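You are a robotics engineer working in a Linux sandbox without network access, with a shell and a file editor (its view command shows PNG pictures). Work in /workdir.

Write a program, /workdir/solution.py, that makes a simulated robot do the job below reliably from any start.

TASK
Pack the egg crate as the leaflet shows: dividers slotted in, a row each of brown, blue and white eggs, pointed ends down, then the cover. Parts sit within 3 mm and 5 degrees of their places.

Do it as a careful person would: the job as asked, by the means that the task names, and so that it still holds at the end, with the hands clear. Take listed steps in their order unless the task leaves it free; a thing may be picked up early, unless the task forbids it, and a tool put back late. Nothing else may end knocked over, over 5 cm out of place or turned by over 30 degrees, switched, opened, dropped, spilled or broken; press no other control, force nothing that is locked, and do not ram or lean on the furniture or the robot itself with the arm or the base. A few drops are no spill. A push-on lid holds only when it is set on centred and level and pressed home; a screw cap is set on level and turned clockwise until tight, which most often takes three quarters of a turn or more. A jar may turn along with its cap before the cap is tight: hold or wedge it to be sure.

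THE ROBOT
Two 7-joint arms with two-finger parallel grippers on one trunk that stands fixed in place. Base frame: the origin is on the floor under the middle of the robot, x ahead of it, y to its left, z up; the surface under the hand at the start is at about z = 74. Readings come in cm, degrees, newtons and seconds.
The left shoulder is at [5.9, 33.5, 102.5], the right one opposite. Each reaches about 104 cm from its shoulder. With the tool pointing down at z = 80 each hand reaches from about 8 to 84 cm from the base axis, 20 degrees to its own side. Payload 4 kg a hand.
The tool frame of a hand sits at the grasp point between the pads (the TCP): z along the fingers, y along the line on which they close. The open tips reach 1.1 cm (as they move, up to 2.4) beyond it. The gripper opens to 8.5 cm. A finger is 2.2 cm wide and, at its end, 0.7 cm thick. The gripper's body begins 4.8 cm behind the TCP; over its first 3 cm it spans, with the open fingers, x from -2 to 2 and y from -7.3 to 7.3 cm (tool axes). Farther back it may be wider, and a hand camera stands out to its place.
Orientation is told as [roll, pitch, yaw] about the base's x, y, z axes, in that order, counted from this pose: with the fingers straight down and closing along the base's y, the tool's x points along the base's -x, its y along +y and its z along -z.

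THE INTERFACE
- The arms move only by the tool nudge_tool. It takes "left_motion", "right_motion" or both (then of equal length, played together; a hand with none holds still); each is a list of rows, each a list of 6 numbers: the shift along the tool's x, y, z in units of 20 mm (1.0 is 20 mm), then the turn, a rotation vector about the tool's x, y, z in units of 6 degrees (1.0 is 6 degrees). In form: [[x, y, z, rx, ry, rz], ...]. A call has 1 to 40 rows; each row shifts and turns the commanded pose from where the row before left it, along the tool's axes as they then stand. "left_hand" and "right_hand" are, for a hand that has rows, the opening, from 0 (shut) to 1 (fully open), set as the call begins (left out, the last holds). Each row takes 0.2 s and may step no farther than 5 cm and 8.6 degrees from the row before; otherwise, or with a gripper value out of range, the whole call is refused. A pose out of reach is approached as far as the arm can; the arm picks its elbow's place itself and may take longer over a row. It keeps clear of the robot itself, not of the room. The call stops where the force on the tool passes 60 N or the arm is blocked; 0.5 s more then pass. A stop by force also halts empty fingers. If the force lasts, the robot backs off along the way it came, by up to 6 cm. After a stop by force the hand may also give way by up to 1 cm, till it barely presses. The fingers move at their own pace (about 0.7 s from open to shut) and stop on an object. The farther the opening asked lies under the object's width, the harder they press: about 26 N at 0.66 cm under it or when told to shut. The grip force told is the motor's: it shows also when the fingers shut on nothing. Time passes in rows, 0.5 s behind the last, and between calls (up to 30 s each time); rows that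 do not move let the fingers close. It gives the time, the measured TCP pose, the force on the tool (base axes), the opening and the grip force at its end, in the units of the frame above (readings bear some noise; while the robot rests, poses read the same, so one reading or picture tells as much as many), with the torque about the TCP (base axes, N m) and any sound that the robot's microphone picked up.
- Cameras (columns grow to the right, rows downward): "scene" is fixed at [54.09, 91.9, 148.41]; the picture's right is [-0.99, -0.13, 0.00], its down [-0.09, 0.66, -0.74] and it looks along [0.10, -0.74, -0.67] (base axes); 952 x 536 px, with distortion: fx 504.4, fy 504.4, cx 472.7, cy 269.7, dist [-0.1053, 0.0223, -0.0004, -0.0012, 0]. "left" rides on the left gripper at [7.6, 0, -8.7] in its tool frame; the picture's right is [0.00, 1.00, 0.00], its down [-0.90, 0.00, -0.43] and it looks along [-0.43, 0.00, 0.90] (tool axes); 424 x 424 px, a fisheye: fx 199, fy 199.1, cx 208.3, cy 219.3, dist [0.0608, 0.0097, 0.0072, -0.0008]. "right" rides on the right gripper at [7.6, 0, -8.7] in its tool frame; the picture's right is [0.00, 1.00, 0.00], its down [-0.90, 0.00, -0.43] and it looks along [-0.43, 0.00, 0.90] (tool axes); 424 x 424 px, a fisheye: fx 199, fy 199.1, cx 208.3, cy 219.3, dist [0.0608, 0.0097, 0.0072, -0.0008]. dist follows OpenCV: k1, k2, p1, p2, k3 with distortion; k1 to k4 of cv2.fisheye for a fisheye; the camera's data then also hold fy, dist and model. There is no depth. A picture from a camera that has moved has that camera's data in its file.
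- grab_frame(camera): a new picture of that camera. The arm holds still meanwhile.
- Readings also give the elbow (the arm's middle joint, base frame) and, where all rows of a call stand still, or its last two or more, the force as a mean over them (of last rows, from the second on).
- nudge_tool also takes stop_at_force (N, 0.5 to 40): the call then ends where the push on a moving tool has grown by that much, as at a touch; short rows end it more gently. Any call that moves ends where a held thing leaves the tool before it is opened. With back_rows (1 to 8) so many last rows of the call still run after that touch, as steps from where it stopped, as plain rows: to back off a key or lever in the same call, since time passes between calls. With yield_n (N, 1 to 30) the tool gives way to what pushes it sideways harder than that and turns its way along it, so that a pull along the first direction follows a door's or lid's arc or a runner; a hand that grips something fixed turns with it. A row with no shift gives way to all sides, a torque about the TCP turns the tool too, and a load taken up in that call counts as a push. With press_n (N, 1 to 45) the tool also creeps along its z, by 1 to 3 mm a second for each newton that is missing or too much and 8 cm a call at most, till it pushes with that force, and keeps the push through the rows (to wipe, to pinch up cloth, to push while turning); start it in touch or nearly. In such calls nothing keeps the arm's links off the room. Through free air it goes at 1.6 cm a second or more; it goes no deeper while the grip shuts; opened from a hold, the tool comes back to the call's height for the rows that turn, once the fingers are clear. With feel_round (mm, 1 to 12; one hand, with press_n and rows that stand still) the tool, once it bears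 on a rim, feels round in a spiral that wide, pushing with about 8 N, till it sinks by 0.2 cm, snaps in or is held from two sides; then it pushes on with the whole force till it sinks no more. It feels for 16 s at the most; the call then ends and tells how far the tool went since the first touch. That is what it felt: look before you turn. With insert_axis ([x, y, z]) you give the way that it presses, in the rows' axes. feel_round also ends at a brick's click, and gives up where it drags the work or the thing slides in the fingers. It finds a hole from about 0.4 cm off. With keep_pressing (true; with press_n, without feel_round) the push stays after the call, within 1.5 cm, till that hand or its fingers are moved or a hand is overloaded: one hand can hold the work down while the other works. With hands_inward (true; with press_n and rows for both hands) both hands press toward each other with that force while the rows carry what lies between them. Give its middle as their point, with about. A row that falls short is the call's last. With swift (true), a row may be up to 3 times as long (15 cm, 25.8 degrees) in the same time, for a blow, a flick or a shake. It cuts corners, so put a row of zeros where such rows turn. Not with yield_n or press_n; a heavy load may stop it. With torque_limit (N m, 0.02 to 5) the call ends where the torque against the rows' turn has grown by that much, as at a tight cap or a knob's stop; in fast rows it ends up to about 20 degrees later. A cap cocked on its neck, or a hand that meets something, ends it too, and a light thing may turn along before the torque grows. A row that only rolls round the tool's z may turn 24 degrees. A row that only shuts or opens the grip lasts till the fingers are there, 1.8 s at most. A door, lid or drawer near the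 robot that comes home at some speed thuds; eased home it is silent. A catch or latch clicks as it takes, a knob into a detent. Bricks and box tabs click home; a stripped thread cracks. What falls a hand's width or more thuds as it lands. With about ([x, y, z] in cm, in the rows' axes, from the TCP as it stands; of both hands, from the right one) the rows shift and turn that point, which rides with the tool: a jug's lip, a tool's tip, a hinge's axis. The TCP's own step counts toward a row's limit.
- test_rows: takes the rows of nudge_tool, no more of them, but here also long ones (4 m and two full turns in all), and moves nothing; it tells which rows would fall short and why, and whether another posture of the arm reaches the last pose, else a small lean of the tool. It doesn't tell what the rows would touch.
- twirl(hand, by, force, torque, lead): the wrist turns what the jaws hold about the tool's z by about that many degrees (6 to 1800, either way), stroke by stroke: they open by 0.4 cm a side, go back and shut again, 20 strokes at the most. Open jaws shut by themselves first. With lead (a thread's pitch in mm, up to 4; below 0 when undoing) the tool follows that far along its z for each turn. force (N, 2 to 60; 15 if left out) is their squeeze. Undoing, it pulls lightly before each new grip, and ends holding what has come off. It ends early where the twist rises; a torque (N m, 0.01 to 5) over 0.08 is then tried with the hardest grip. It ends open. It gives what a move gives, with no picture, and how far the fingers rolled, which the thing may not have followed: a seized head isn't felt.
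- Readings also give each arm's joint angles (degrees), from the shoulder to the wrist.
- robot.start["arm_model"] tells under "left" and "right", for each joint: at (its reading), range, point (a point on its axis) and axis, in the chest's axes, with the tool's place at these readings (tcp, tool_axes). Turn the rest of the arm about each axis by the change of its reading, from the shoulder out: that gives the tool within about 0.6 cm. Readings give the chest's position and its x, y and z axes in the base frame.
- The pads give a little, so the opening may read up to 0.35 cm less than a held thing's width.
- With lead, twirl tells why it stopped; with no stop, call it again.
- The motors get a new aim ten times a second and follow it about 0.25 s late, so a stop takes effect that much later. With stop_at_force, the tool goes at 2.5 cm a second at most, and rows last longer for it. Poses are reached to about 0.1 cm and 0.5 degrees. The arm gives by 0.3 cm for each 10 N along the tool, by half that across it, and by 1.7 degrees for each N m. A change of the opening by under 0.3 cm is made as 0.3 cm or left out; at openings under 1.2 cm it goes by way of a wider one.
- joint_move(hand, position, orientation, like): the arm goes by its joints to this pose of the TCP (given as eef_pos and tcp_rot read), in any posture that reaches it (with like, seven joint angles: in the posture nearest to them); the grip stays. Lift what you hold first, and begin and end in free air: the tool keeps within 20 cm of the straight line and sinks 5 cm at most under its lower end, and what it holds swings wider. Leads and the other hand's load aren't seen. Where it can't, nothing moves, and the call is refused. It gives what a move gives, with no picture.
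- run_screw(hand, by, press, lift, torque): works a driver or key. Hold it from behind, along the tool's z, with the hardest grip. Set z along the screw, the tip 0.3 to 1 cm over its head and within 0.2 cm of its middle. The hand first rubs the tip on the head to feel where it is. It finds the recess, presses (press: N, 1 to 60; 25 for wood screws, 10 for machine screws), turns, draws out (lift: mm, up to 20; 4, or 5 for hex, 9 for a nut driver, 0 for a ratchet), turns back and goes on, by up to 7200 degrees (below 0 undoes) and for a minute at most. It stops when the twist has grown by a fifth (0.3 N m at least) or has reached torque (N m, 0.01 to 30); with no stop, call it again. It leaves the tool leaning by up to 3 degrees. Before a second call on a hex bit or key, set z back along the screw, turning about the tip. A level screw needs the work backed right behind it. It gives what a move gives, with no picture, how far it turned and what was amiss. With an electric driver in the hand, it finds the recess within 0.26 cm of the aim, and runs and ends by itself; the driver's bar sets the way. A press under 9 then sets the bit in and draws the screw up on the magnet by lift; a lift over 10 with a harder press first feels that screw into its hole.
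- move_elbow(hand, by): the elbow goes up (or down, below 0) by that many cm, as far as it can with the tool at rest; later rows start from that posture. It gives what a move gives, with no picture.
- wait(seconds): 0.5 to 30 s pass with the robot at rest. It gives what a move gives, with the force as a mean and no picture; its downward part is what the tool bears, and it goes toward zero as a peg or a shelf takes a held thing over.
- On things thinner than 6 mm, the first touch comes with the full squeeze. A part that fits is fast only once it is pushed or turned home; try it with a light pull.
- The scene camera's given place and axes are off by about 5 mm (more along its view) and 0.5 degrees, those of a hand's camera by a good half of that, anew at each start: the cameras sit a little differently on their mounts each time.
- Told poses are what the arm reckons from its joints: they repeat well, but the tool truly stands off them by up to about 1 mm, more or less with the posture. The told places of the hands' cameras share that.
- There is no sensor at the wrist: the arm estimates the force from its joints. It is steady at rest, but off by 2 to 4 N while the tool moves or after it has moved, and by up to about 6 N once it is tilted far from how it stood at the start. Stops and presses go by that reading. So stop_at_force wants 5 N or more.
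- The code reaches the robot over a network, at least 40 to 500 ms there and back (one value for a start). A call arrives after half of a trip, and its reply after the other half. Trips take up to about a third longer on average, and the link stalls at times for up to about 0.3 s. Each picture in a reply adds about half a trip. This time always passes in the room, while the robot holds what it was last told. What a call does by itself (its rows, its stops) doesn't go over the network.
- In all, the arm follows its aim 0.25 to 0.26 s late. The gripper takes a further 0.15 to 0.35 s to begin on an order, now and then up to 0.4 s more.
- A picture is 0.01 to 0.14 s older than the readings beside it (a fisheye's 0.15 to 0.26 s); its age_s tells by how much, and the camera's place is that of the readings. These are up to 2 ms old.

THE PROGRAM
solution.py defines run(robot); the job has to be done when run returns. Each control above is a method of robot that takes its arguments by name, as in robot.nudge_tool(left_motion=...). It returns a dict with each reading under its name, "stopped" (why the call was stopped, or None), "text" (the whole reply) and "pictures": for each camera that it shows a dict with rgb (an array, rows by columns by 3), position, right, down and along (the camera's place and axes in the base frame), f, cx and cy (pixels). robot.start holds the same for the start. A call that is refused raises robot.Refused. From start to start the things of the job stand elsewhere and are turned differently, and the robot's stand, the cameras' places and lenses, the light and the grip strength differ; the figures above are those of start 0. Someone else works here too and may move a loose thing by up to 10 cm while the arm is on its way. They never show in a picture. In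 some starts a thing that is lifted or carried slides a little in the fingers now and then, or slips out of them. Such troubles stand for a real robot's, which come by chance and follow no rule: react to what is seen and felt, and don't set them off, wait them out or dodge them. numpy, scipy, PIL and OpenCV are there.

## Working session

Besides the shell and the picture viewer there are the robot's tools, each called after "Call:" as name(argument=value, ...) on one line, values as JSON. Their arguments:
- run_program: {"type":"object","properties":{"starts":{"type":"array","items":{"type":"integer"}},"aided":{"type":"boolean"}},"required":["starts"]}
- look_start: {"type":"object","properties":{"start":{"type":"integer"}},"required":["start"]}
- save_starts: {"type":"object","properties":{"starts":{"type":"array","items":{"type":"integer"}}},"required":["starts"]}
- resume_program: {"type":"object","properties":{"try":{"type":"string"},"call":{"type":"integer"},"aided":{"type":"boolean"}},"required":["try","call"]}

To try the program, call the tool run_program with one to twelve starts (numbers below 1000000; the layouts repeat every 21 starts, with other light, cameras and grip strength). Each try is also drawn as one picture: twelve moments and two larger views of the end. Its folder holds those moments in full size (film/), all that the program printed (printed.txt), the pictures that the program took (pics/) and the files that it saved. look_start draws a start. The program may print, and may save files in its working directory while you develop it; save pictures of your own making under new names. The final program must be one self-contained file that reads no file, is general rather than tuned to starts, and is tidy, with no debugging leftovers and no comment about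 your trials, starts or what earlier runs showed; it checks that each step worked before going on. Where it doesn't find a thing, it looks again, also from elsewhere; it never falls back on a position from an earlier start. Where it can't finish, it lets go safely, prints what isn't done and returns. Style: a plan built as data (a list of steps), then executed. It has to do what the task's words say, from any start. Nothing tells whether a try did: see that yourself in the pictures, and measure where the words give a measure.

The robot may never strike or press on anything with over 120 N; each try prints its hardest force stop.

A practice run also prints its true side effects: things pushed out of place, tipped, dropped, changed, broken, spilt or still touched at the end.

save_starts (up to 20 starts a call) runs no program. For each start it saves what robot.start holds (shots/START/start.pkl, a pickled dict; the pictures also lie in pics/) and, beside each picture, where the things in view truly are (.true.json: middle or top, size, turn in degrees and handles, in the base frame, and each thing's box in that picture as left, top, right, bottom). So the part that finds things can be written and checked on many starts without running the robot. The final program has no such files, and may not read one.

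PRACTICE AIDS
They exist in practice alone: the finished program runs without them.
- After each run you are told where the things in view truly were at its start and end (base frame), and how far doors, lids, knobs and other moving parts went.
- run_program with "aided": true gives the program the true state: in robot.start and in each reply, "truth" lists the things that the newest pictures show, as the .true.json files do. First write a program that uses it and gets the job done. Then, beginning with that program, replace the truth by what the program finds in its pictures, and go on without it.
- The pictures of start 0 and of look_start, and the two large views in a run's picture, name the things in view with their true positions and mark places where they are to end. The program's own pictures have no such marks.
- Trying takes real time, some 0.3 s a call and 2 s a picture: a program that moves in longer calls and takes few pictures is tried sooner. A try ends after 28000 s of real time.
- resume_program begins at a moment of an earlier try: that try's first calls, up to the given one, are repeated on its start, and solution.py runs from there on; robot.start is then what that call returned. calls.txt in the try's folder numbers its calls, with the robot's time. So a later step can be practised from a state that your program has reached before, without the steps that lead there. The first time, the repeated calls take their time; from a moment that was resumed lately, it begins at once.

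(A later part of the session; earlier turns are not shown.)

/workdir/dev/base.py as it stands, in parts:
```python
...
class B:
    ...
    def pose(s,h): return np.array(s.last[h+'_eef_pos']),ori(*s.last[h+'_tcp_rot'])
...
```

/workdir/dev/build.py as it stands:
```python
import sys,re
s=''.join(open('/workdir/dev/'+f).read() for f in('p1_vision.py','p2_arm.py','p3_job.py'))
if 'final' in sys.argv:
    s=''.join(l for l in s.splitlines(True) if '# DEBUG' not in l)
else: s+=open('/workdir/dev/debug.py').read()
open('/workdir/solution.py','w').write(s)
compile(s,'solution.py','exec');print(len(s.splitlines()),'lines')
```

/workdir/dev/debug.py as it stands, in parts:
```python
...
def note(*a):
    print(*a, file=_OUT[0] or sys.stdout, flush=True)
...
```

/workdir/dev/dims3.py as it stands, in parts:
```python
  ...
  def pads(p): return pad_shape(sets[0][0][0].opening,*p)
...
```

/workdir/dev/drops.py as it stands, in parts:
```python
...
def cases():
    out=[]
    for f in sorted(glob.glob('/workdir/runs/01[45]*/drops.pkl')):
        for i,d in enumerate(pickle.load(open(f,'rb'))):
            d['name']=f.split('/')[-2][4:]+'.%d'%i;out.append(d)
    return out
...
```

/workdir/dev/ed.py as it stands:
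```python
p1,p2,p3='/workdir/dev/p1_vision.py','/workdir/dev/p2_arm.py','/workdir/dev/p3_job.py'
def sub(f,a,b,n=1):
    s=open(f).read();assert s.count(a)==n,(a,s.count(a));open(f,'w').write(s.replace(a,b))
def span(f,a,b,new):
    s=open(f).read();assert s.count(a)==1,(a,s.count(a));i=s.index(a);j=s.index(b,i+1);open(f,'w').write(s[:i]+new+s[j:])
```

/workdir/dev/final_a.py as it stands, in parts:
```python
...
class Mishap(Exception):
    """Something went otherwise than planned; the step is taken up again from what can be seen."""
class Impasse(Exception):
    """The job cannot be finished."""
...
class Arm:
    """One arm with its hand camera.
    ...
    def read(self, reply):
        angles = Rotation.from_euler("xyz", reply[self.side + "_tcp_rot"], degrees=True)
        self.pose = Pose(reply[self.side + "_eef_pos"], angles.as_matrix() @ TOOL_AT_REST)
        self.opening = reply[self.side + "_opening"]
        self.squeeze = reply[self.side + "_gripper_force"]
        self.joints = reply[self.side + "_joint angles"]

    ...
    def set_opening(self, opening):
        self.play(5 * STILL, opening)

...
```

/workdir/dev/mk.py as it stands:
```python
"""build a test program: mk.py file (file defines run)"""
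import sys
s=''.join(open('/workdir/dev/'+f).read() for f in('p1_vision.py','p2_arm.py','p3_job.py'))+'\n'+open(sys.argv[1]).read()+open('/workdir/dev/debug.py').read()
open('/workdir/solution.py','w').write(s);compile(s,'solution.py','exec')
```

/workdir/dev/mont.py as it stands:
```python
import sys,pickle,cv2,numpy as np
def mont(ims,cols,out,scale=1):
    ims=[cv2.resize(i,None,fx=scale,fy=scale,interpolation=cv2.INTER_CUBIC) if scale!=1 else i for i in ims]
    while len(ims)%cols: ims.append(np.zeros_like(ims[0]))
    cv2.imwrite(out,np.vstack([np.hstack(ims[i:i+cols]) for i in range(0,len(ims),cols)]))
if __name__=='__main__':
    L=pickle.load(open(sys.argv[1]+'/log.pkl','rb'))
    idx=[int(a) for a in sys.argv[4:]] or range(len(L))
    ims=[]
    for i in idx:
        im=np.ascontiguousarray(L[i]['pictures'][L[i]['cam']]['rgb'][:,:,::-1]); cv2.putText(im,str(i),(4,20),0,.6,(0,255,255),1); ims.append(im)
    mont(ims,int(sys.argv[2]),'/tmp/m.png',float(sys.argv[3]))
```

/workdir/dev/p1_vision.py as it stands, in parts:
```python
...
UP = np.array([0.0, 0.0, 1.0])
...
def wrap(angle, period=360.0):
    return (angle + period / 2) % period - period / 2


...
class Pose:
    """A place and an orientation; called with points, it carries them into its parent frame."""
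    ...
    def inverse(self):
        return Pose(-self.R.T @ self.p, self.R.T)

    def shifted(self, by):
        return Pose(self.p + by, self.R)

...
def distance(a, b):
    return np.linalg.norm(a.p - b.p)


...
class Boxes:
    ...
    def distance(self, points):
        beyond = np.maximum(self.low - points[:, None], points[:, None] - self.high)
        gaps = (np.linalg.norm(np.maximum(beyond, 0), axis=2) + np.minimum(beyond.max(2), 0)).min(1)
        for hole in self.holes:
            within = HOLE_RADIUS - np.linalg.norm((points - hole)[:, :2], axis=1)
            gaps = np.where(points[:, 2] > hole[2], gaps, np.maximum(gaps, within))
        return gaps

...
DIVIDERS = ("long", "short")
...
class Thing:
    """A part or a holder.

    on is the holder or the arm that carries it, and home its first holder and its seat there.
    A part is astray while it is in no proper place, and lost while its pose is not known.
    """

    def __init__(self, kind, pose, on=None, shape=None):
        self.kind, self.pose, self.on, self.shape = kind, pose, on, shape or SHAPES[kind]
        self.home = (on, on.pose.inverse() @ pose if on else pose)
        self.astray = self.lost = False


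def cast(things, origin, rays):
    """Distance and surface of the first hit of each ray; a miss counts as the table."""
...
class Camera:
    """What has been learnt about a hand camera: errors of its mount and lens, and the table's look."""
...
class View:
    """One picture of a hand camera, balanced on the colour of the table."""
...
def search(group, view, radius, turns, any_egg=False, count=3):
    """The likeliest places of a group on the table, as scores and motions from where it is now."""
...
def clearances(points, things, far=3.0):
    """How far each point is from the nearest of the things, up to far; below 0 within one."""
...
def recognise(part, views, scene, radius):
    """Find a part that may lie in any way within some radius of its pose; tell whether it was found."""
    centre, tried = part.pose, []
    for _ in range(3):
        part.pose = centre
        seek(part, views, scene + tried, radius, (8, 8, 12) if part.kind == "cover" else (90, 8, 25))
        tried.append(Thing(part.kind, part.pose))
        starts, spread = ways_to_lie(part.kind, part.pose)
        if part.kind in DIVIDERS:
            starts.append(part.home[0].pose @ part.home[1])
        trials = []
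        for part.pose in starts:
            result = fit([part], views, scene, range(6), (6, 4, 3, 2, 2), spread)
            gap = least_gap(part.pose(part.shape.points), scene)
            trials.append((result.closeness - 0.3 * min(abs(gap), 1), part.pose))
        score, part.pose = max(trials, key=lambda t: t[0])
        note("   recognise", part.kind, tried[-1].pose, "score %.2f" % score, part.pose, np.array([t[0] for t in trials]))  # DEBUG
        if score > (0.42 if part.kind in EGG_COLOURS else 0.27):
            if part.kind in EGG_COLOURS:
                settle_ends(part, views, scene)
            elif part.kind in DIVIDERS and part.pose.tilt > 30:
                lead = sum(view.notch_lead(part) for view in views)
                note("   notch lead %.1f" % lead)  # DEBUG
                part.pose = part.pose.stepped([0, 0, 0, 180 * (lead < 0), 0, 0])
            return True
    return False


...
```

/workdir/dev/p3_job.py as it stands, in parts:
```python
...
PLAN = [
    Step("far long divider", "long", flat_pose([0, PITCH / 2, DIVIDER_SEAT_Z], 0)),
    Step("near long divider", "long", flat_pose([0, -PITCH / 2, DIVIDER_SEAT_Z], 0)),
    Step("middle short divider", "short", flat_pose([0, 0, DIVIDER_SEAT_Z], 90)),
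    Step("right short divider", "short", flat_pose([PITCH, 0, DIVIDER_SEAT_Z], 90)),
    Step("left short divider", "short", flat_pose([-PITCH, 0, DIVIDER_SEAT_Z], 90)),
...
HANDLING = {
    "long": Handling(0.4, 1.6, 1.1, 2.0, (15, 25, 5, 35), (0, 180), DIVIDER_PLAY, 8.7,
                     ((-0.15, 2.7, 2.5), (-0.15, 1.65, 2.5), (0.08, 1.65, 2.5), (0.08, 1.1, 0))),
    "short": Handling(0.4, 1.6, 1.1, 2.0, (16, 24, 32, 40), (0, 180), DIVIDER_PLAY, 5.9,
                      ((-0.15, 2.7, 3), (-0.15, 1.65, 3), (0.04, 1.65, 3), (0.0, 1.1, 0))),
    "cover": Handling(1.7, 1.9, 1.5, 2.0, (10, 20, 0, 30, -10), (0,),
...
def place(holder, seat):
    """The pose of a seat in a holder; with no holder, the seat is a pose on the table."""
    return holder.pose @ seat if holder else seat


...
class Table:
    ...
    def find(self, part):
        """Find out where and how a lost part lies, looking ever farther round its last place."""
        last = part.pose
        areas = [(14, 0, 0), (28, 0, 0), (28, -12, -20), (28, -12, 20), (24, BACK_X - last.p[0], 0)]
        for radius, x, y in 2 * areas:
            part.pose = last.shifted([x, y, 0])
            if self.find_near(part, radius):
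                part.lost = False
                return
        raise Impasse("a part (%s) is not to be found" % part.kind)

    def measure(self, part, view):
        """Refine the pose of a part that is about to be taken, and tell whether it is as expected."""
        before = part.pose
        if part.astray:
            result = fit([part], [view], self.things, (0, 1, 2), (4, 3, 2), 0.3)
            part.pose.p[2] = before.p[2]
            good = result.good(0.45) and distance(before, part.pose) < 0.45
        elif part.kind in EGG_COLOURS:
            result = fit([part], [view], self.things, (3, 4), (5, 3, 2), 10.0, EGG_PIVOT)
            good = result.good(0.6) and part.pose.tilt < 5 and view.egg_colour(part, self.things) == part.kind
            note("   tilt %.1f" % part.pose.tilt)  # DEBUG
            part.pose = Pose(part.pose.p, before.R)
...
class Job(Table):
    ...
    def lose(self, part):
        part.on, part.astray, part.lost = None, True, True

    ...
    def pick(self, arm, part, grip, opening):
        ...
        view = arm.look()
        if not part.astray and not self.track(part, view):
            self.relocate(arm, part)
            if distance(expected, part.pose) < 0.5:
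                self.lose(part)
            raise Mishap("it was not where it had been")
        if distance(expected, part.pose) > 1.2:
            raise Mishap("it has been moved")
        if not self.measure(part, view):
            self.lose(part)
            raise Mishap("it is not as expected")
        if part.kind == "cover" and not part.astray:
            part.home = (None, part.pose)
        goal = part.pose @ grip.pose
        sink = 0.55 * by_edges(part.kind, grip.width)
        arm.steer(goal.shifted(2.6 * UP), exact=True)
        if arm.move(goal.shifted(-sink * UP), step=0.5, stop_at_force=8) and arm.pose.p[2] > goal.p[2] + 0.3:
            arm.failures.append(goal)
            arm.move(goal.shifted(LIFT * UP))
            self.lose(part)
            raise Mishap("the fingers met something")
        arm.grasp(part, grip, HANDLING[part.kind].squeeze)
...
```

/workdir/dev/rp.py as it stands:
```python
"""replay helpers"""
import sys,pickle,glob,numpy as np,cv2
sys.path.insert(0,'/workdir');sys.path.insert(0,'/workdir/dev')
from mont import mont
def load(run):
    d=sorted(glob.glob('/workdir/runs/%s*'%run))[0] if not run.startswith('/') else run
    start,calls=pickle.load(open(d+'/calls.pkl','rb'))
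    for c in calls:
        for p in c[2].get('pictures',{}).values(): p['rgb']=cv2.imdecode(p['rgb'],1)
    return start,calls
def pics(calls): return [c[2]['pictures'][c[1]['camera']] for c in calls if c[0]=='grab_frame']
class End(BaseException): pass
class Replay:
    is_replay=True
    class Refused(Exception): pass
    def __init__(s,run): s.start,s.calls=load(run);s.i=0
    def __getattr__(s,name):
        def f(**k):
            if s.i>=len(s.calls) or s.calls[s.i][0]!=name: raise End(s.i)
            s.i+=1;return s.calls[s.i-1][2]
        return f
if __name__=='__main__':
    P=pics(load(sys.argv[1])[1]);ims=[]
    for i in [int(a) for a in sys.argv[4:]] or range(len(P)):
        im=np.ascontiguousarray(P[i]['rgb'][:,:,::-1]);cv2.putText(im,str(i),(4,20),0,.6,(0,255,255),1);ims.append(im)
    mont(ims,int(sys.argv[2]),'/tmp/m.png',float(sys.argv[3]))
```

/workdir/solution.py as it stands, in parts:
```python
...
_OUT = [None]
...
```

```bash
cd /workdir/dev; python3 - <<'E'
from ed import *
sub(p1,'''    A part is astray while it is in no proper place, and lost while its pose is not known.
''','''    A part is astray while it is in no proper place, and lost while its pose is not known; sightings
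    are the poses in which searches have found it.
''')
sub(p1,'''        self.astray = self.lost = False

''','''        self.astray = self.lost = False
        self.sightings = []

''')
sub(p3,'''                part.lost = False
                return
        raise Impasse("a part (%s) is not to be found" % part.kind)
''','''                part.lost = False
                if part.kind in DIVIDERS:
                    self.match_rack(part)
                return part.sightings.append(part.pose)
        raise Impasse("a part (%s) is not to be found" % part.kind)

    def match_rack(self, divider):
        """Take a divider that is found standing in its slot of the rack to be back in its place."""
        slot = place(*divider.home)
        offset = slot.inverse() @ divider.pose
        note("   slot", offset)  # DEBUG
        if offset.tilt < 3.5 and abs(wrap(offset.yaw, 180)) < 2 and (abs(offset.p) < (4, 0.35, 0.5)).all():
            divider.on, divider.astray = divider.home[0], False
            divider.pose = slot @ Pose([offset.p[0], 0, 0])
''')
sub(p3,'''                return part.sightings.append(part.pose)
''','''                part.sightings.append(part.pose)
                return
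''')
sub(p3,'''        if not self.measure(part, view):
            self.lose(part)
            raise Mishap("it is not as expected")
''','''        if not self.measure(part, view):
            if sum(distance(expected, pose) < 0.4 for pose in part.sightings) < 2:
                self.lose(part)
                raise Mishap("it is not as expected")
            part.pose = expected
''')
E
cat x_low.py x_sab.py; cd ..; python3 - <<'E'
import glob,re,pickle
for f in sorted(glob.glob('runs/0*/notes.txt')):
    L=open(f).read().split('\n')
    if not any('left the tool' in l for l in L): continue
    calls=None
    for i,l in enumerate(L):
        m=re.search(r'call (\d+) .*row (\d+) \((\w+) hand\): the held thing left',l)
        if m and not any('on purpose' in x for x in L[max(0,i-2):i+3]):
            calls=calls or pickle.load(open(f[:-9]+'calls.pkl','rb'))[1]
            c=calls[int(m[1])-1];step=[x for x in L[:i] if x.startswith('STEP')]
            print(f[5:17],(step[-1][5:] if step else ''),'row',m[2],'of',len(c[1][m[3]+'_motion']),c[2][m[3]+'_eef_pos'])
E
```

```text
def run(robot):
    job = Job(robot); job.survey()
    tray = job.holders["tray"]
    views = job.look_round(tray.pose.p, 15); job.track(tray, views[0])
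    arm = job.active
    for back, tilt in ((14, 50), (20, 50)):
        for az in (-40, 10, 60):
            pose = Pose(tray.pose.p + turn(az * UP) @ [-back, 0, 9.5], leaning(az, tilt))
            arm.move(pose); note("LOW", back, az, arm.is_at(pose, .3, 1), arm.spare_reach(pose), arm.joints); views.append(arm.look())
    import pickle
    pickle.dump(([(v.picture, v.tool.p, v.tool.R) for v in views], arm.camera.__dict__, [(t.kind, t.pose.p, t.pose.R) for t in job.things]), open("low.pkl", "wb"))
    job.leave()
_line_up = Job.line_up
def sabotage(robot, wanted, spread):
    """wanted: {kind: [numbers of careful carries of that kind at which to drop]}"""
    rng = np.random.default_rng(int(robot.start["pictures"]["scene"]["rgb"].astype(int).sum()) + SEED)
    count = Counter()
    def line_up(s, arm, holder, seat, careful):
        kind = arm.held.kind
        if careful and arm.pose.p[2] > 81 and distance(arm.pose, holder.pose @ seat) > 14:
            count[kind] += 1
            if count[kind] in wanted.get(kind, ()): _DROP[0] = max(rng.uniform(*spread), 0)
        return _line_up(s, arm, holder, seat, careful)
    Job.line_up = line_up
012_start2/n far long divider row 5 of 5 [51.62, 33.72, 84.63]
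012_start4/n middle short divider row 4 of 5 [51.5, -7.55, 84.6]
013_start4/n blue egg 3 row 5 of 5 [64.84, -20.89, 86.37]
013_start7/n far long divider row 5 of 5 [48.67, 38.62, 84.56]
013_start7/n far long divider row 7 of 13 [64.13, 29.54, 84.96]
014_start2/n  row 4 of 5 [48.83, -8.61, 84.37]
015_start2/n brown egg 3 row 5 of 5 [70.23, -22.63, 86.35]
018_start15/ right short divider row 5 of 5 [46.29, -4.81, 84.51]
018_start15/ blue egg 3 row 6 of 13 [66.38, -8.19, 86.19]
018_start18/ near long divider row 4 of 5 [51.1, 26.15, 84.51]
018_start18/ white egg 1 row 3 of 5 [65.15, -7.42, 85.0]
018_start19/ blue egg 2 row 5 of 5 [61.61, -25.77, 80.98]
018_start19/ blue egg 2 row 5 of 5 [62.8, -25.39, 86.16]
019_start106 blue egg 2 row 5 of 5 [75.89, -10.43, 86.45]
019_start111 left short divider row 5 of 5 [53.33, -8.58, 84.39]
019_start113 far long divider row 4 of 5 [47.72, 36.32, 84.4]
024_start2/n near long divider row 4 of 5 [48.38, 32.4, 84.44]
024_start2/n blue egg 2 row 5 of 5 [63.35, -14.19, 85.89]
024_start2/n white egg 1 row 4 of 5 [65.15, -21.06, 86.18]
024_start4/n white egg 1 row 3 of 5 [64.09, -13.31, 84.25]
024_start7/n left short divider row 5 of 5 [54.47, 6.63, 84.37]
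024_start7/n brown egg 1 row 5 of 5 [75.34, -9.31, 80.88]
026_start19/ right short divider row 5 of 5 [46.82, 0.41, 84.4]
026_start19/ right short divider row 5 of 5 [46.68, 0.73, 84.35]
027_start13/ far long divider row 4 of 5 [47.22, 39.83, 84.37]
027_start18/ near long divider row 5 of 5 [51.23, 26.25, 84.45]
029_start137 blue egg 4 row 7 of 14 [74.95, -11.54, 86.27]
029_start144 brown egg 1 row 5 of 13 [78.43, 5.06, 86.31]
029_start144 brown egg 1 row 5 of 5 [73.84, -1.6, 85.02]
029_start144 white egg 4 row 5 of 5 [70.93, -27.21, 86.38]
031_start433 near long divider row 4 of 5 [45.5, 30.5, 84.56]
031_start433 near long divider row 5 of 5 [45.44, 30.55, 84.86]
```

```bash
cd /workdir/dev; cat > x_lift.py <<'E'
_plain = run
def run(robot):
    del PLAN[CUT]
    rng = np.random.default_rng(int(robot.start["pictures"]["scene"]["rgb"].astype(int).sum()) + 5)
    move, count = Arm.move, Counter()
    def slipping(s, *goals, **k):
        if s.held and k.get("step") == 2.0 and distance(s.pose, s.taken_at) < 1.8 and goals[0].p[2] > s.pose.p[2] + 4:
            kind = s.held.kind
            if rng.random() < CHANCE.get(kind, 0) and count[kind] < 2:
                count[kind] += 1; h = rng.uniform(0.3, 5.3); how = HANDLING[kind]
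                move(s, s.aim.shifted(h * UP), step=2.0)
                s.set_opening(s.width + 0.7)
                move(s, s.aim.shifted(3 * UP), step=2.0, opening=s.width + 0.7)
                move(s, goals[0].shifted(2 * UP), step=2.0)
                s.set_opening(s.width - how.squeeze)
                note("   !! let slip", kind, "at %.1f" % (h + 1.5))
                return True
        return move(s, *goals, **k)
    Arm.move = slipping
    _plain(robot)
E
(echo 'CUT, CHANCE = slice(5, 17), {"long": 0.6, "short": 0.5, "cover": 0.6}'; cat x_lift.py) > /tmp/x_test.py; python3 mk.py /tmp/x_test.py
```

```text
(no output)
```

Call:
run_program(starts=[9,10,12,14,16,17])

```text
start 9: the program ran to its end; ended at 409 s after 238 calls; force stops 0; side effects: none; picture: runs/032_start9/film.png
truly, at the start (base frame, cm): egg crate middle [68.3, 14.3, 75.7], turned -89.0 degrees; long divider middle [45.4, 29.9, 75.7], turned -89.0 degrees; long divider middle [48.8, 30.0, 75.7], turned -89.0 degrees; short divider middle [45.2, -9.3, 75.7], turned -90.0 degrees; short divider middle [48.6, -9.3, 75.7], turned -90.0 degrees; short divider middle [52.0, -9.3, 75.7], turned -90.0 degrees; white egg middle [70.3, -25.3, 77.4], turned -84.0 degrees; white egg middle [62.0, -6.9, 77.4], turned -84.0 degrees; white egg middle [76.0, -18.3, 77.4], turned -84.0 degrees; white egg middle [69.0, -12.6, 77.4], turned -84.0 degrees; blue egg middle [63.3, -19.6, 77.4], turned -84.0 degrees; blue egg middle [76.7, -24.7, 77.4], turned -84.0 degrees; blue egg middle [68.4, -6.2, 77.4], turned -84.0 degrees; blue egg middle [75.4, -12.0, 77.4], turned -84.0 degrees; brown egg middle [69.6, -19.0, 77.4], turned -84.0 degrees; brown egg middle [62.6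, -13.2, 77.4], turned -84.0 degrees
truly, at the end (base frame, cm): egg crate middle [68.5, 14.3, 75.7], turned -88.0 degrees; long divider middle [65.7, 14.3, 76.5], turned -88.0 degrees; long divider middle [71.2, 14.4, 76.5], turned -88.0 degrees; short divider middle [68.6, 8.8, 76.5], turned 1.0 degrees; short divider middle [68.3, 19.9, 76.5], turned 2.0 degrees; short divider middle [68.5, 14.3, 76.5], turned 2.0 degrees; white egg middle [70.3, -25.3, 77.4], turned -84.0 degrees; white egg middle [62.0, -6.9, 77.4], turned -84.0 degrees; white egg middle [76.0, -18.3, 77.4], turned -84.0 degrees; white egg middle [69.0, -12.6, 77.4], turned -84.0 degrees; blue egg middle [63.3, -19.6, 77.4], turned -84.0 degrees; blue egg middle [76.7, -24.7, 77.4], turned -84.0 degrees; blue egg middle [68.4, -6.2, 77.4], turned -84.0 degrees; blue egg middle [75.4, -12.0, 77.4], turned -84.0 degrees; brown egg middle [69.6, -19.0, 77.4], turned -84.0 degrees; brown egg middle [62.6, -13.2, 77.4], turned -84.0 degrees

start 10: the program ran to its end; ended at 445 s after 234 calls; force stops 0; side effects: none; picture: runs/032_start10/film.png
truly, at the start (base frame, cm): egg crate middle [73.4, 17.1, 75.7], turned -86.0 degrees; long divider middle [49.9, 42.9, 75.7], turned -81.0 degrees; long divider middle [53.3, 43.4, 75.7], turned -81.0 degrees; short divider middle [47.1, 0.8, 75.7], turned -90.0 degrees; short divider middle [50.5, 0.8, 75.7], turned -90.0 degrees; short divider middle [53.9, 0.9, 75.7], turned -90.0 degrees; white egg middle [68.7, -28.0, 77.4], turned -96.0 degrees; white egg middle [64.4, -8.2, 77.4], turned -96.0 degrees; white egg middle [75.8, -22.4, 77.4], turned -96.0 degrees; white egg middle [70.1, -15.3, 77.4], turned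 -96.0 degrees; blue egg middle [63.0, -20.9, 77.4], turned -96.0 degrees; blue egg middle [75.0, -28.7, 77.4], turned -96.0 degrees; blue egg middle [70.8, -8.9, 77.4], turned -96.0 degrees; blue egg middle [76.5, -16.0, 77.4], turned -96.0 degrees; brown egg middle [69.4, -21.7, 77.4], turned -96.0 degrees; brown egg middle [63.7, -14.6, 77.4], turned -96.0 degrees
truly, at the end (base frame, cm): egg crate middle [73.5, 16.9, 75.7], turned -85.0 degrees; long divider middle [70.7, 16.7, 76.5], turned -85.0 degrees; long divider middle [76.2, 17.2, 76.5], turned 95.0 degrees; short divider middle [73.9, 11.4, 76.5], turned 5.0 degrees; short divider middle [73.5, 16.9, 76.5], turned 5.0 degrees; short divider middle [73.0, 22.5, 76.5], turned 5.0 degrees; white egg middle [68.7, -28.0, 77.4], turned -96.0 degrees; white egg middle [64.4, -8.2, 77.4], turned -96.0 degrees; white egg middle [75.8, -22.4, 77.4], turned -96.0 degrees; white egg middle [70.1, -15.3, 77.4], turned -96.0 degrees; blue egg middle [63.0, -20.9, 77.4], turned -96.0 degrees; blue egg middle [75.0, -28.7, 77.4], turned -96.0 degrees; blue egg middle [70.8, -8.9, 77.4], turned -96.0 degrees; blue egg middle [76.5, -16.0, 77.4], turned -96.0 degrees; brown egg middle [69.4, -21.7, 77.4], turned -96.0 degrees; brown egg middle [63.7, -14.6, 77.4], turned -96.0 degrees

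start 12: the program ran to its end; ended at 521 s after 284 calls; force stops 0; side effects: none; picture: runs/032_start12/film.png
truly, at the start (base frame, cm): egg crate middle [69.7, 14.6, 75.7], turned -86.0 degrees; long divider middle [47.7, 29.7, 75.7], turned -92.0 degrees; long divider middle [51.1, 29.5, 75.7], turned -92.0 degrees; short divider middle [47.2, -10.4, 75.7], turned -95.0 degrees; short divider middle [50.6, -10.7, 75.7], turned -95.0 degrees; short divider middle [54.0, -11.0, 75.7], turned -95.0 degrees; white egg middle [68.9, -28.8, 77.4], turned -91.0 degrees; white egg middle [62.9, -9.4, 77.4], turned -91.0 degrees; white egg middle [75.4, -22.5, 77.4], turned -91.0 degrees; white egg middle [69.2, -16.0, 77.4], turned -91.0 degrees; blue egg middle [62.6, -22.2, 77.4], turned -91.0 degrees; blue egg middle [75.3, -28.9, 77.4], turned -91.0 degrees; blue egg middle [69.3, -9.6, 77.4], turned -91.0 degrees; blue egg middle [75.6, -16.1, 77.4], turned -91.0 degrees; brown egg middle [69.0, -22.4, 77.4], turned -91.0 degrees; brown egg middle [62.8, -15.8, 77.4], turned -91.0 degrees
truly, at the end (base frame, cm): egg crate middle [69.9, 14.6, 75.7], turned -85.0 degrees; long divider middle [72.7, 14.9, 76.5], turned -85.0 degrees; long divider middle [67.1, 14.4, 76.5], turned -85.0 degrees; short divider middle [69.4, 20.2, 76.5], turned 5.0 degrees; short divider middle [69.9, 14.6, 76.5], turned 5.0 degrees; short divider middle [70.4, 9.1, 76.5], turned -175.0 degrees; white egg middle [68.9, -28.8, 77.4], turned -91.0 degrees; white egg middle [62.9, -9.4, 77.4], turned -91.0 degrees; white egg middle [75.4, -22.5, 77.4], turned -91.0 degrees; white egg middle [69.2, -16.0, 77.4], turned -91.0 degrees; blue egg middle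 [62.6, -22.2, 77.4], turned -91.0 degrees; blue egg middle [75.3, -28.9, 77.4], turned -91.0 degrees; blue egg middle [69.3, -9.6, 77.4], turned -91.0 degrees; blue egg middle [75.6, -16.1, 77.4], turned -91.0 degrees; brown egg middle [69.0, -22.4, 77.4], turned -91.0 degrees; brown egg middle [62.8, -15.8, 77.4], turned -91.0 degrees

start 14: the program ran to its end; ended at 613 s after 361 calls; force stops 0; side effects: none; picture: runs/032_start14/film.png
truly, at the start (base frame, cm): egg crate middle [68.4, 15.6, 75.7], turned -86.0 degrees; long divider middle [48.1, 36.8, 75.7], turned -70.0 degrees; long divider middle [51.3, 38.0, 75.7], turned -70.0 degrees; short divider middle [46.7, -12.6, 75.7], turned -80.0 degrees; short divider middle [50.1, -12.0, 75.7], turned -80.0 degrees; short divider middle [53.4, -11.4, 75.7], turned -80.0 degrees; white egg middle [69.0, -25.6, 77.4], turned -88.0 degrees; white egg middle [62.0, -6.6, 77.4], turned -88.0 degrees; white egg middle [75.2, -19.0, 77.4], turned -88.0 degrees; white egg middle [68.6, -12.8, 77.4], turned -88.0 degrees; blue egg middle [62.4, -19.4, 77.4], turned -88.0 degrees; blue egg middle [75.4, -25.4, 77.4], turned -88.0 degrees; blue egg middle [68.4, -6.4, 77.4], turned -88.0 degrees; blue egg middle [75.0, -12.6, 77.4], turned -88.0 degrees; brown egg middle [68.8, -19.2, 77.4], turned -88.0 degrees; brown egg middle [62.2, -13.0, 77.4], turned -88.0 degrees
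truly, at the end (base frame, cm): egg crate middle [68.5, 15.5, 75.7], turned -85.0 degrees; long divider middle [65.7, 15.3, 76.5], turned -86.0 degrees; long divider middle [71.3, 15.7, 76.5], turned -86.0 degrees; short divider middle [68.9, 9.9, 76.5], turned 5.0 degrees; short divider middle [68.5, 15.5, 76.5], turned 5.0 degrees; short divider middle [68.1, 21.1, 76.5], turned 5.0 degrees; white egg middle [69.0, -25.6, 77.4], turned -88.0 degrees; white egg middle [62.0, -6.6, 77.4], turned -88.0 degrees; white egg middle [75.2, -19.0, 77.4], turned -88.0 degrees; white egg middle [68.6, -12.8, 77.4], turned -88.0 degrees; blue egg middle [62.4, -19.4, 77.4], turned -88.0 degrees; blue egg middle [75.4, -25.4, 77.4], turned -88.0 degrees; blue egg middle [68.4, -6.4, 77.4], turned -88.0 degrees; blue egg middle [75.0, -12.6, 77.4], turned -88.0 degrees; brown egg middle [68.8, -19.2, 77.4], turned -88.0 degrees; brown egg middle [62.2, -13.0, 77.4], turned -88.0 degrees

start 16: the program ran to its end; ended at 656 s after 373 calls; force stops 0; side effects: none; picture: runs/032_start16/film.png
truly, at the start (base frame, cm): egg crate middle [69.5, 16.5, 75.7], turned -88.0 degrees; long divider middle [45.4, 33.2, 75.7], turned -90.0 degrees; long divider middle [48.8, 33.2, 75.7], turned -90.0 degrees; short divider middle [46.1, -2.2, 75.7], turned -96.0 degrees; short divider middle [49.5, -2.5, 75.7], turned -96.0 degrees; short divider middle [52.9, -2.9, 75.7], turned -96.0 degrees; white egg middle [68.5, -26.3, 77.4], turned -105.0 degrees; white egg middle [67.1, -6.1, 77.4], turned -105.0 degrees; white egg middle [76.3, -21.7, 77.4], turned -105.0 degrees; white egg middle [71.7, -13.9, 77.4], turned -105.0 degrees; blue egg middle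 [63.9, -18.5, 77.4], turned -105.0 degrees; blue egg middle [74.7, -27.9, 77.4], turned -105.0 degrees; blue egg middle [73.3, -7.8, 77.4], turned -105.0 degrees; blue egg middle [77.9, -15.6, 77.4], turned -105.0 degrees; brown egg middle [70.1, -20.1, 77.4], turned -105.0 degrees; brown egg middle [65.5, -12.3, 77.4], turned -105.0 degrees
truly, at the end (base frame, cm): egg crate middle [69.5, 16.4, 75.7], turned -88.0 degrees; long divider middle [66.7, 16.3, 76.5], turned -88.0 degrees; long divider middle [72.3, 16.5, 76.5], turned -88.0 degrees; short divider middle [45.8, -2.4, 75.7], turned -96.0 degrees; short divider middle [69.5, 16.4, 76.5], turned 2.0 degrees; short divider middle [69.7, 10.8, 76.5], turned 2.0 degrees; white egg middle [68.5, -26.3, 77.4], turned -105.0 degrees; white egg middle [67.1, -6.1, 77.4], turned -105.0 degrees; white egg middle [76.3, -21.7, 77.4], turned -105.0 degrees; white egg middle [71.7, -13.9, 77.4], turned -105.0 degrees; blue egg middle [63.9, -18.5, 77.4], turned -105.0 degrees; blue egg middle [74.7, -27.9, 77.4], turned -105.0 degrees; blue egg middle [73.3, -7.8, 77.4], turned -105.0 degrees; blue egg middle [77.9, -15.6, 77.4], turned -105.0 degrees; brown egg middle [70.1, -20.1, 77.4], turned -105.0 degrees; brown egg middle [65.5, -12.3, 77.4], turned -105.0 degrees
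Not done: left short divider, cover

start 17: the program ran to its end; ended at 686 s after 380 calls; force stops 0; side effects: none; picture: runs/032_start17/film.png
truly, at the start (base frame, cm): egg crate middle [73.9, 15.0, 75.7], turned -87.0 degrees; long divider middle [48.8, 34.1, 75.7], turned -107.0 degrees; long divider middle [52.1, 33.2, 75.7], turned -107.0 degrees; short divider middle [45.2, 1.4, 75.7], turned -91.0 degrees; short divider middle [48.6, 1.3, 75.7], turned -91.0 degrees; short divider middle [52.0, 1.3, 75.7], turned -91.0 degrees; white egg middle [68.9, -24.4, 77.4], turned -95.0 degrees; white egg middle [64.1, -4.8, 77.4], turned -95.0 degrees; white egg middle [75.8, -18.6, 77.4], turned -95.0 degrees; white egg middle [69.9, -11.7, 77.4], turned -95.0 degrees; blue egg middle [63.0, -17.5, 77.4], turned -95.0 degrees; blue egg middle [75.3, -24.9, 77.4], turned -95.0 degrees; blue egg middle [70.5, -5.3, 77.4], turned -95.0 degrees; blue egg middle [76.3, -12.2, 77.4], turned -95.0 degrees; brown egg middle [69.4, -18.0, 77.4], turned -95.0 degrees; brown egg middle [63.6, -11.1, 77.4], turned -95.0 degrees
truly, at the end (base frame, cm): egg crate middle [73.9, 14.9, 75.7], turned -87.0 degrees; long divider middle [76.7, 15.0, 76.5], turned 93.0 degrees; long divider middle [71.1, 14.7, 76.5], turned 93.0 degrees; short divider middle [73.6, 20.4, 76.5], turned 3.0 degrees; short divider middle [73.9, 14.8, 76.5], turned 3.0 degrees; short divider middle [74.2, 9.2, 76.5], turned 3.0 degrees; white egg middle [68.9, -24.4, 77.4], turned -95.0 degrees; white egg middle [64.1, -4.8, 77.4], turned -95.0 degrees; white egg middle [75.8, -18.6, 77.4], turned -95.0 degrees; white egg middle [69.9, -11.7, 77.4], turned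 -95.0 degrees; blue egg middle [63.0, -17.5, 77.4], turned -95.0 degrees; blue egg middle [75.3, -24.9, 77.4], turned -95.0 degrees; blue egg middle [70.5, -5.3, 77.4], turned -95.0 degrees; blue egg middle [76.3, -12.2, 77.4], turned -95.0 degrees; brown egg middle [69.4, -18.0, 77.4], turned -95.0 degrees; brown egg middle [63.6, -11.1, 77.4], turned -95.0 degrees
```

```bash
cd /workdir; for r in 9 10 12 14 17; do echo "== $r: $(grep -E "let slip|PRINT|left the tool|dragged|hand over" runs/032_start$r/notes.txt | sed -E 's/.*let slip (\w+) at/[\1/; s/PRINT [a-z ]*: it (is |has )?//; s/.*left the tool.*/[natural/; s/.*dragged.*/drag/; s/.*hand over.*/handover/' | grep -v "not in the hand" | tr '\n' ';' | cut -c1-420)"; done; n=$(grep -n "STEP left short" runs/032_start16/notes.txt | head -1 | cut -d: -f1); sed -n "$n,\$p" runs/032_start16/notes.txt | grep -v "picture\|agree\|hold\|STEP" | cut -c1-150 | head -36
```

```text
== 9: [short 2.6;[short 2.2;PRINT The crate is packed.;
== 10: [long 3.0;[long 4.7;shifted in the fingers;PRINT The crate is packed.;
== 12: [long 2.4;[long 2.5;[short 4.6;[short 2.6;PRINT The crate is packed.;
== 14: [long 2.4;[long 4.4;[short 3.5;[short 5.1;[cover 5.2;[cover 1.9;PRINT The crate is packed.;
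== 17: [long 6.0;[long 6.7;[short 6.2;[short 3.3;[cover 1.8;[cover 2.2;PRINT The crate is packed.;
   option 5.19 left turn 0 grip 0.0 <-0.64 -0.00 1.74 y0.0 t164.0> (2.0, True) <45.98 -1.54 77.37 y-95.7 t164.0>
   overhang in rack 0.20
   on edge 6.8
   measure short <45.80 -2.41 75.64 y-95.8 t0.0> True
   !! let slip short at 4.8
PRINT left short divider: it is not in the hand
   recognise short <63.32 -10.29 75.12 y-108.6 t39.5> score 0.65 <63.46 -11.04 74.42 y-105.1 t90.1> [ 0.03  0.65 -0.01  0.27  0.52]
   notch lead -0.6
   recognise short <45.98 -1.70 75.54 y-96.3 t21.3> score 0.79 <45.89 -2.38 75.89 y-95.7 t0.8> [0.79 0.31 0.29 0.46 0.79]
   recognise short <63.12 -10.28 75.21 y-110.7 t41.0> score 0.63 <63.45 -11.03 74.43 y-105.7 t89.9> [ 0.24  0.63 -0.05  0.49  0.5 ]
   notch lead -0.4
   recognise short <63.44 -10.23 74.87 y-110.5 t41.5> score 0.62 <63.27 -11.02 74.01 y-104.9 t54.8> [0.3  0.61 0.62 0.29 0.5 ]
   notch lead -0.0
   recognise short <46.10 -1.98 75.96 y-95.4 t10.4> score 0.80 <45.89 -2.37 75.83 y-95.8 t0.6> [0.8  0.31 0.25 0.46 0.8 ]
   recognise short <63.06 -10.26 75.23 y-112.7 t128.3> score 0.59 <63.40 -11.02 74.48 y-105.6 t89.7> [0.1  0.59 0.13 0.26 0.53]
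   notch lead -0.5
   recognise short <63.29 -9.71 75.93 y-112.7 t141.8> score 0.25 <45.85 -2.38 75.71 y-95.8 t0.2> [-0.12  0.13  0.23 -0.04  0.25]
   recognise short <60.65 -18.88 75.33 y-103.9 t36.5> score 0.66 <61.48 -18.71 74.40 y-103.9 t90.1> [0.27 0.66 0.65 0.33 0.25]
   notch lead -0.8
   recognise short <45.95 -2.70 75.73 y-94.3 t17.7> score 0.79 <45.88 -2.42 75.86 y-95.8 t0.9> [0.79 0.31 0.23 0.24 0.79]
   recognise short <63.65 -10.40 74.72 y-106.6 t139.0> score 0.63 <63.30 -11.04 74.03 y-104.4 t55.2> [0.08 0.62 0.63 0.2  0.52]
   notch lead -0.2
   recognise short <64.01 -10.69 74.79 y-100.5 t126.6> score 0.71 <45.76 -2.42 75.63 y-96.0 t0.9> [0.09 0.4  0.34 0.05 0.71]
   recognise short <63.55 -10.40 74.84 y-108.4 t140.2> score 0.66 <63.31 -11.02 74.01 y-104.5 t55.1> [-0.01  0.64  0.66  0.18  0.46]
   notch lead 0.4
   recognise short <46.01 -1.88 75.64 y-95.1 t19.0> score 0.79 <45.86 -2.38 75.87 y-95.8 t0.5> [0.79 0.31 0.26 0.48 0.78]
   recognise short <88.10 16.14 78.28 y-99.3 t151.5> score 0.25 <87.98 16.26 78.57 y-99.3 t90.0> [ 0.1   0.25  0.24  0.09 -0.03]
   recognise short <91.49 29.65 77.45 y-113.7 t17.1> score 0.30 <91.50 29.50 77.75 y-111.7 t57.0> [-0.17  0.03  0.3   0.28 -0.03]
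   notch lead -1.5
   recognise short <87.63 12.18 77.94 y-98.0 t26.8> score 0.21 <87.56 12.52 78.13 y-100.1 t59.6> [-0.01  0.2   0.08  0.21 -0.03]
   recognise short <76.39 15.39 81.94 y-109.8 t153.3> score 0.10 <76.41 14.74 80.08 y-108.0 t26.0> [ 0.1  -0.06  0.02 -0.05 -0.03]
   recognise short <89.51 23.53 80.69 y-106.6 t15.6> score -0.03 <45.79 -2.18 75.72 y-96.0 t0.0> [-0.16 -0.07 -0.04 -0.05 -0.03]
   recognise short <63.34 -10.42 74.87 y-104.4 t41.5> score 0.70 <63.46 -11.01 74.41 y-104.7 t90.0> [-0.    0.7   0.6   0.59  0.49]
   notch lead -0.8
   recognise short <46.06 -1.85 75.74 y-94.3 t12.0> score 0.77 <45.90 -2.38 75.91 y-95.8 t0.5> [0.77 0.25 0.24 0.46 0.77]
   recognise short <62.90 -10.20 75.45 y-111.9 t39.0> score 0.59 <63.38 -11.01 74.53 y-105.8 t89.7> [ 0.26  0.59 -0.01  0.11  0.48]
```

```bash
cd /workdir; cat > dev/rec.py <<'E'
"""rec.py RUN... : replay with the try's own program and store the inputs/outputs of every recognise call"""
import sys,pickle,importlib.util,io,contextlib,os
sys.path.insert(0,'/workdir/dev')
from rp import Replay,End
for run in sys.argv[1:]:
    spec=importlib.util.spec_from_file_location('old','/workdir/runs/%s/solution.py'%run);S=importlib.util.module_from_spec(spec);spec.loader.exec_module(S)
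    S._OUT[0]=open(os.devnull,'w');cases=[];rec=S.recognise;P=lambda p:(p.p.copy(),p.R.copy())
    def spy(part,views,scene,radius):
        c=dict(kind=part.kind,centre=P(part.pose),radius=radius,home=P(part.home[0].pose@part.home[1]) if part.home[0] else None,
               scene=[(t.kind,P(t.pose)) for t in scene],views=[(v.picture,P(v.tool),2*float(v.pads.shape.low[0][1]),dict(v.camera.__dict__)) for v in views])
        c['ok']=rec(part,views,scene,radius);c['pose']=P(part.pose);cases.append(c);return c['ok']
    S.recognise=spy
    with contextlib.redirect_stdout(io.StringIO()):
        try: S.run(Replay(run))
        except End: pass
    pickle.dump(cases,open('/tmp/cases_%s.pkl'%run,'wb'));print(run,len(cases),flush=True)
E
export OMP_NUM_THREADS=1 OPENBLAS_NUM_THREADS=1
(timeout 560 python3 dev/rec.py 032_start16 032_start9 032_start14 027_start1 027_start5 > /tmp/r1.txt 2>&1 &
timeout 560 python3 dev/rec.py 032_start17 032_start12 032_start10 027_start13 027_start18 027_start20 > /tmp/r2.txt 2>&1; wait); tail -n 6 /tmp/r1.txt /tmp/r2.txt | cut -c1-150
```

```text
==> /tmp/r1.txt <==
032_start16 28
032_start9 4
032_start14 8
027_start1 7
027_start5 5

==> /tmp/r2.txt <==
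032_start17 8
032_start12 4
032_start10 2
027_start13 8
027_start18 7
027_start20 4
```

```bash
cd /workdir/dev; ls /tmp/cases_* | wc -l; grep -c "buried" p1_vision.py; python3 - <<'E'
from ed import *
if 'buried' not in open(p1).read():
    sub(p1,'''    centre, tried = part.pose, []
    for _ in range(3):''','''    centre, tried = part.pose, []
    for _ in range(4):''')
    sub(p1,'''            trials.append((result.closeness - 0.3 * min(abs(gap), 1), part.pose))
''','''            buried = (clearances(part.pose(part.shape.core) + 0.5 * UP, scene) < 0).mean()
            trials.append((result.closeness - 0.3 * min(abs(gap), 1) - buried, part.pose))
''')
E
cat > rec2.py <<'E'
"""rec2.py RUN... : run the present recognise on stored cases"""
import sys,pickle,numpy as np
sys.path.insert(0,'/workdir')
import solution as S
from solution import Pose,Thing
for run in sys.argv[1:]:
    for i,c in enumerate(pickle.load(open('/tmp/cases_%s.pkl'%run,'rb'))):
        log=[];S.note=lambda *a:log.append(a)
        views=[]
        for pic,tool,op,cam in c['views']:
            camera=S.Camera();camera.__dict__.update(cam);views.append(S.View(pic,camera,Pose(*tool),op))
        part=Thing(c['kind'],Pose(*c['centre']))
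        if c['home']: part.home=(Thing('crate',Pose(*c['home'])),Pose())
        ok=S.recognise(part,views,[Thing(k,Pose(*p)) for k,p in c['scene']],c['radius'])
        R=[a for a in log if 'recognise' in a[0]];old=Pose(*c['pose'])
        same=ok==c['ok'] and (not ok or (S.distance(old,part.pose)<.15 and abs(old.tilt-part.pose.tilt)<10))
        print(run,i,c['kind'],'same' if same else 'DIFF old %s %s'%(c['ok'],old),ok,part.pose,R[-1][-3],'n',len(R),'home %.2f d%.1f'%(R[-1][-1][-1],S.distance(part.pose,Pose(*c['home']))) if c['kind'] in S.DIVIDERS else '',flush=True)
E
cd ..; python3 dev/build.py; export OMP_NUM_THREADS=1 OPENBLAS_NUM_THREADS=1
(timeout 560 python3 dev/rec2.py 032_start16 032_start9 032_start14 > /tmp/r1.txt 2>&1 &
timeout 560 python3 dev/rec2.py 032_start17 032_start12 032_start10 027_start13 027_start18 027_start20 027_start1 027_start5 > /tmp/r2.txt 2>&1; wait); cat /tmp/r1.txt /tmp/r2.txt > /tmp/r.txt; grep -c same /tmp/r.txt; grep -v same /tmp/r.txt | cut -c10-160; echo "slot score when it lies elsewhere:"; awk '/ True </ && /home/{d=substr($NF,2)+0; if(d>1.5) printf "%s ", $(NF-1)}' /tmp/r.txt
```

```text
11
0
1939 lines
70
16 1 short DIFF old True <63.46 -11.04 74.42 y-105.1 t89.9> True <45.81 -2.38 75.72 y-96.0 t1.3> score 0.52 n 1 home 0.52 d0.2
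16 3 short DIFF old True <63.45 -11.03 74.43 y-105.7 t90.1> True <45.82 -2.39 75.77 y-96.0 t1.2> score 0.50 n 1 home 0.50 d0.2
16 4 short DIFF old True <63.27 -11.02 74.01 y-104.9 t125.2> True <45.81 -2.39 75.85 y-96.0 t0.9> score 0.50 n 1 home 0.50 d0.3
16 6 short DIFF old True <63.40 -11.02 74.48 y-105.6 t90.3> True <45.81 -2.38 75.69 y-96.0 t1.3> score 0.53 n 1 home 0.53 d0.2
16 7 short DIFF old True <61.48 -18.71 74.40 y-103.9 t89.9> True <62.19 -15.44 76.13 y-106.4 t89.8> score 0.37 n 3 home 0.25 d21.1
16 9 short DIFF old True <63.30 -11.04 74.03 y-104.4 t124.8> True <45.83 -2.38 75.71 y-96.0 t1.3> score 0.52 n 1 home 0.52 d0.2
16 11 short DIFF old True <63.31 -11.02 74.01 y-104.5 t55.1> True <45.81 -2.40 75.86 y-96.0 t1.0> score 0.46 n 1 home 0.46 d0.3
16 15 short DIFF old True <63.46 -11.01 74.41 y-104.7 t90.0> True <45.81 -2.37 75.78 y-96.0 t1.0> score 0.49 n 1 home 0.49 d0.3
16 17 short DIFF old True <63.38 -11.01 74.53 y-105.8 t90.3> True <45.80 -2.41 75.87 y-96.0 t1.2> score 0.48 n 1 home 0.48 d0.3
16 18 short DIFF old True <63.29 -11.03 74.03 y-104.6 t55.1> True <45.81 -2.42 75.91 y-95.9 t1.3> score 0.49 n 1 home 0.49 d0.3
16 20 short DIFF old True <63.34 -11.01 74.58 y-105.8 t90.1> True <45.79 -2.42 75.96 y-96.0 t1.1> score 0.47 n 1 home 0.47 d0.4
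16 22 short DIFF old True <63.45 -11.02 74.44 y-105.1 t90.0> True <45.81 -2.40 75.79 y-95.9 t1.2> score 0.50 n 1 home 0.50 d0.2
16 25 short DIFF old True <63.33 -11.05 73.97 y-104.7 t124.9> True <45.81 -2.41 75.84 y-95.9 t1.2> score 0.50 n 1 home 0.50 d0.3
14 2 short DIFF old True <59.92 -15.75 75.25 y-87.9 t54.7> True <50.08 -11.96 75.82 y-79.7 t0.7> score 0.47 n 1 home 0.47 d0.1
17 2 short DIFF old True <61.31 -10.22 74.17 y-95.0 t90.0> True <60.57 -10.13 74.89 y-95.1 t2.6> score 0.50 n 1 home 0.41 d16.6
slot score when it lies elsewhere:
0.25 -0.03 0.35 0.41 0.03 0.06 0.05 -0.52 0.05 0.04 -0.01 0.01 0.05 0.05 -0.03 0.03 -0.05 -0.09 0.06 0.04 -0.22 0.06 0.01 0.01 -0.08 0.00 0.06 0.02 0.02 0.02 
```

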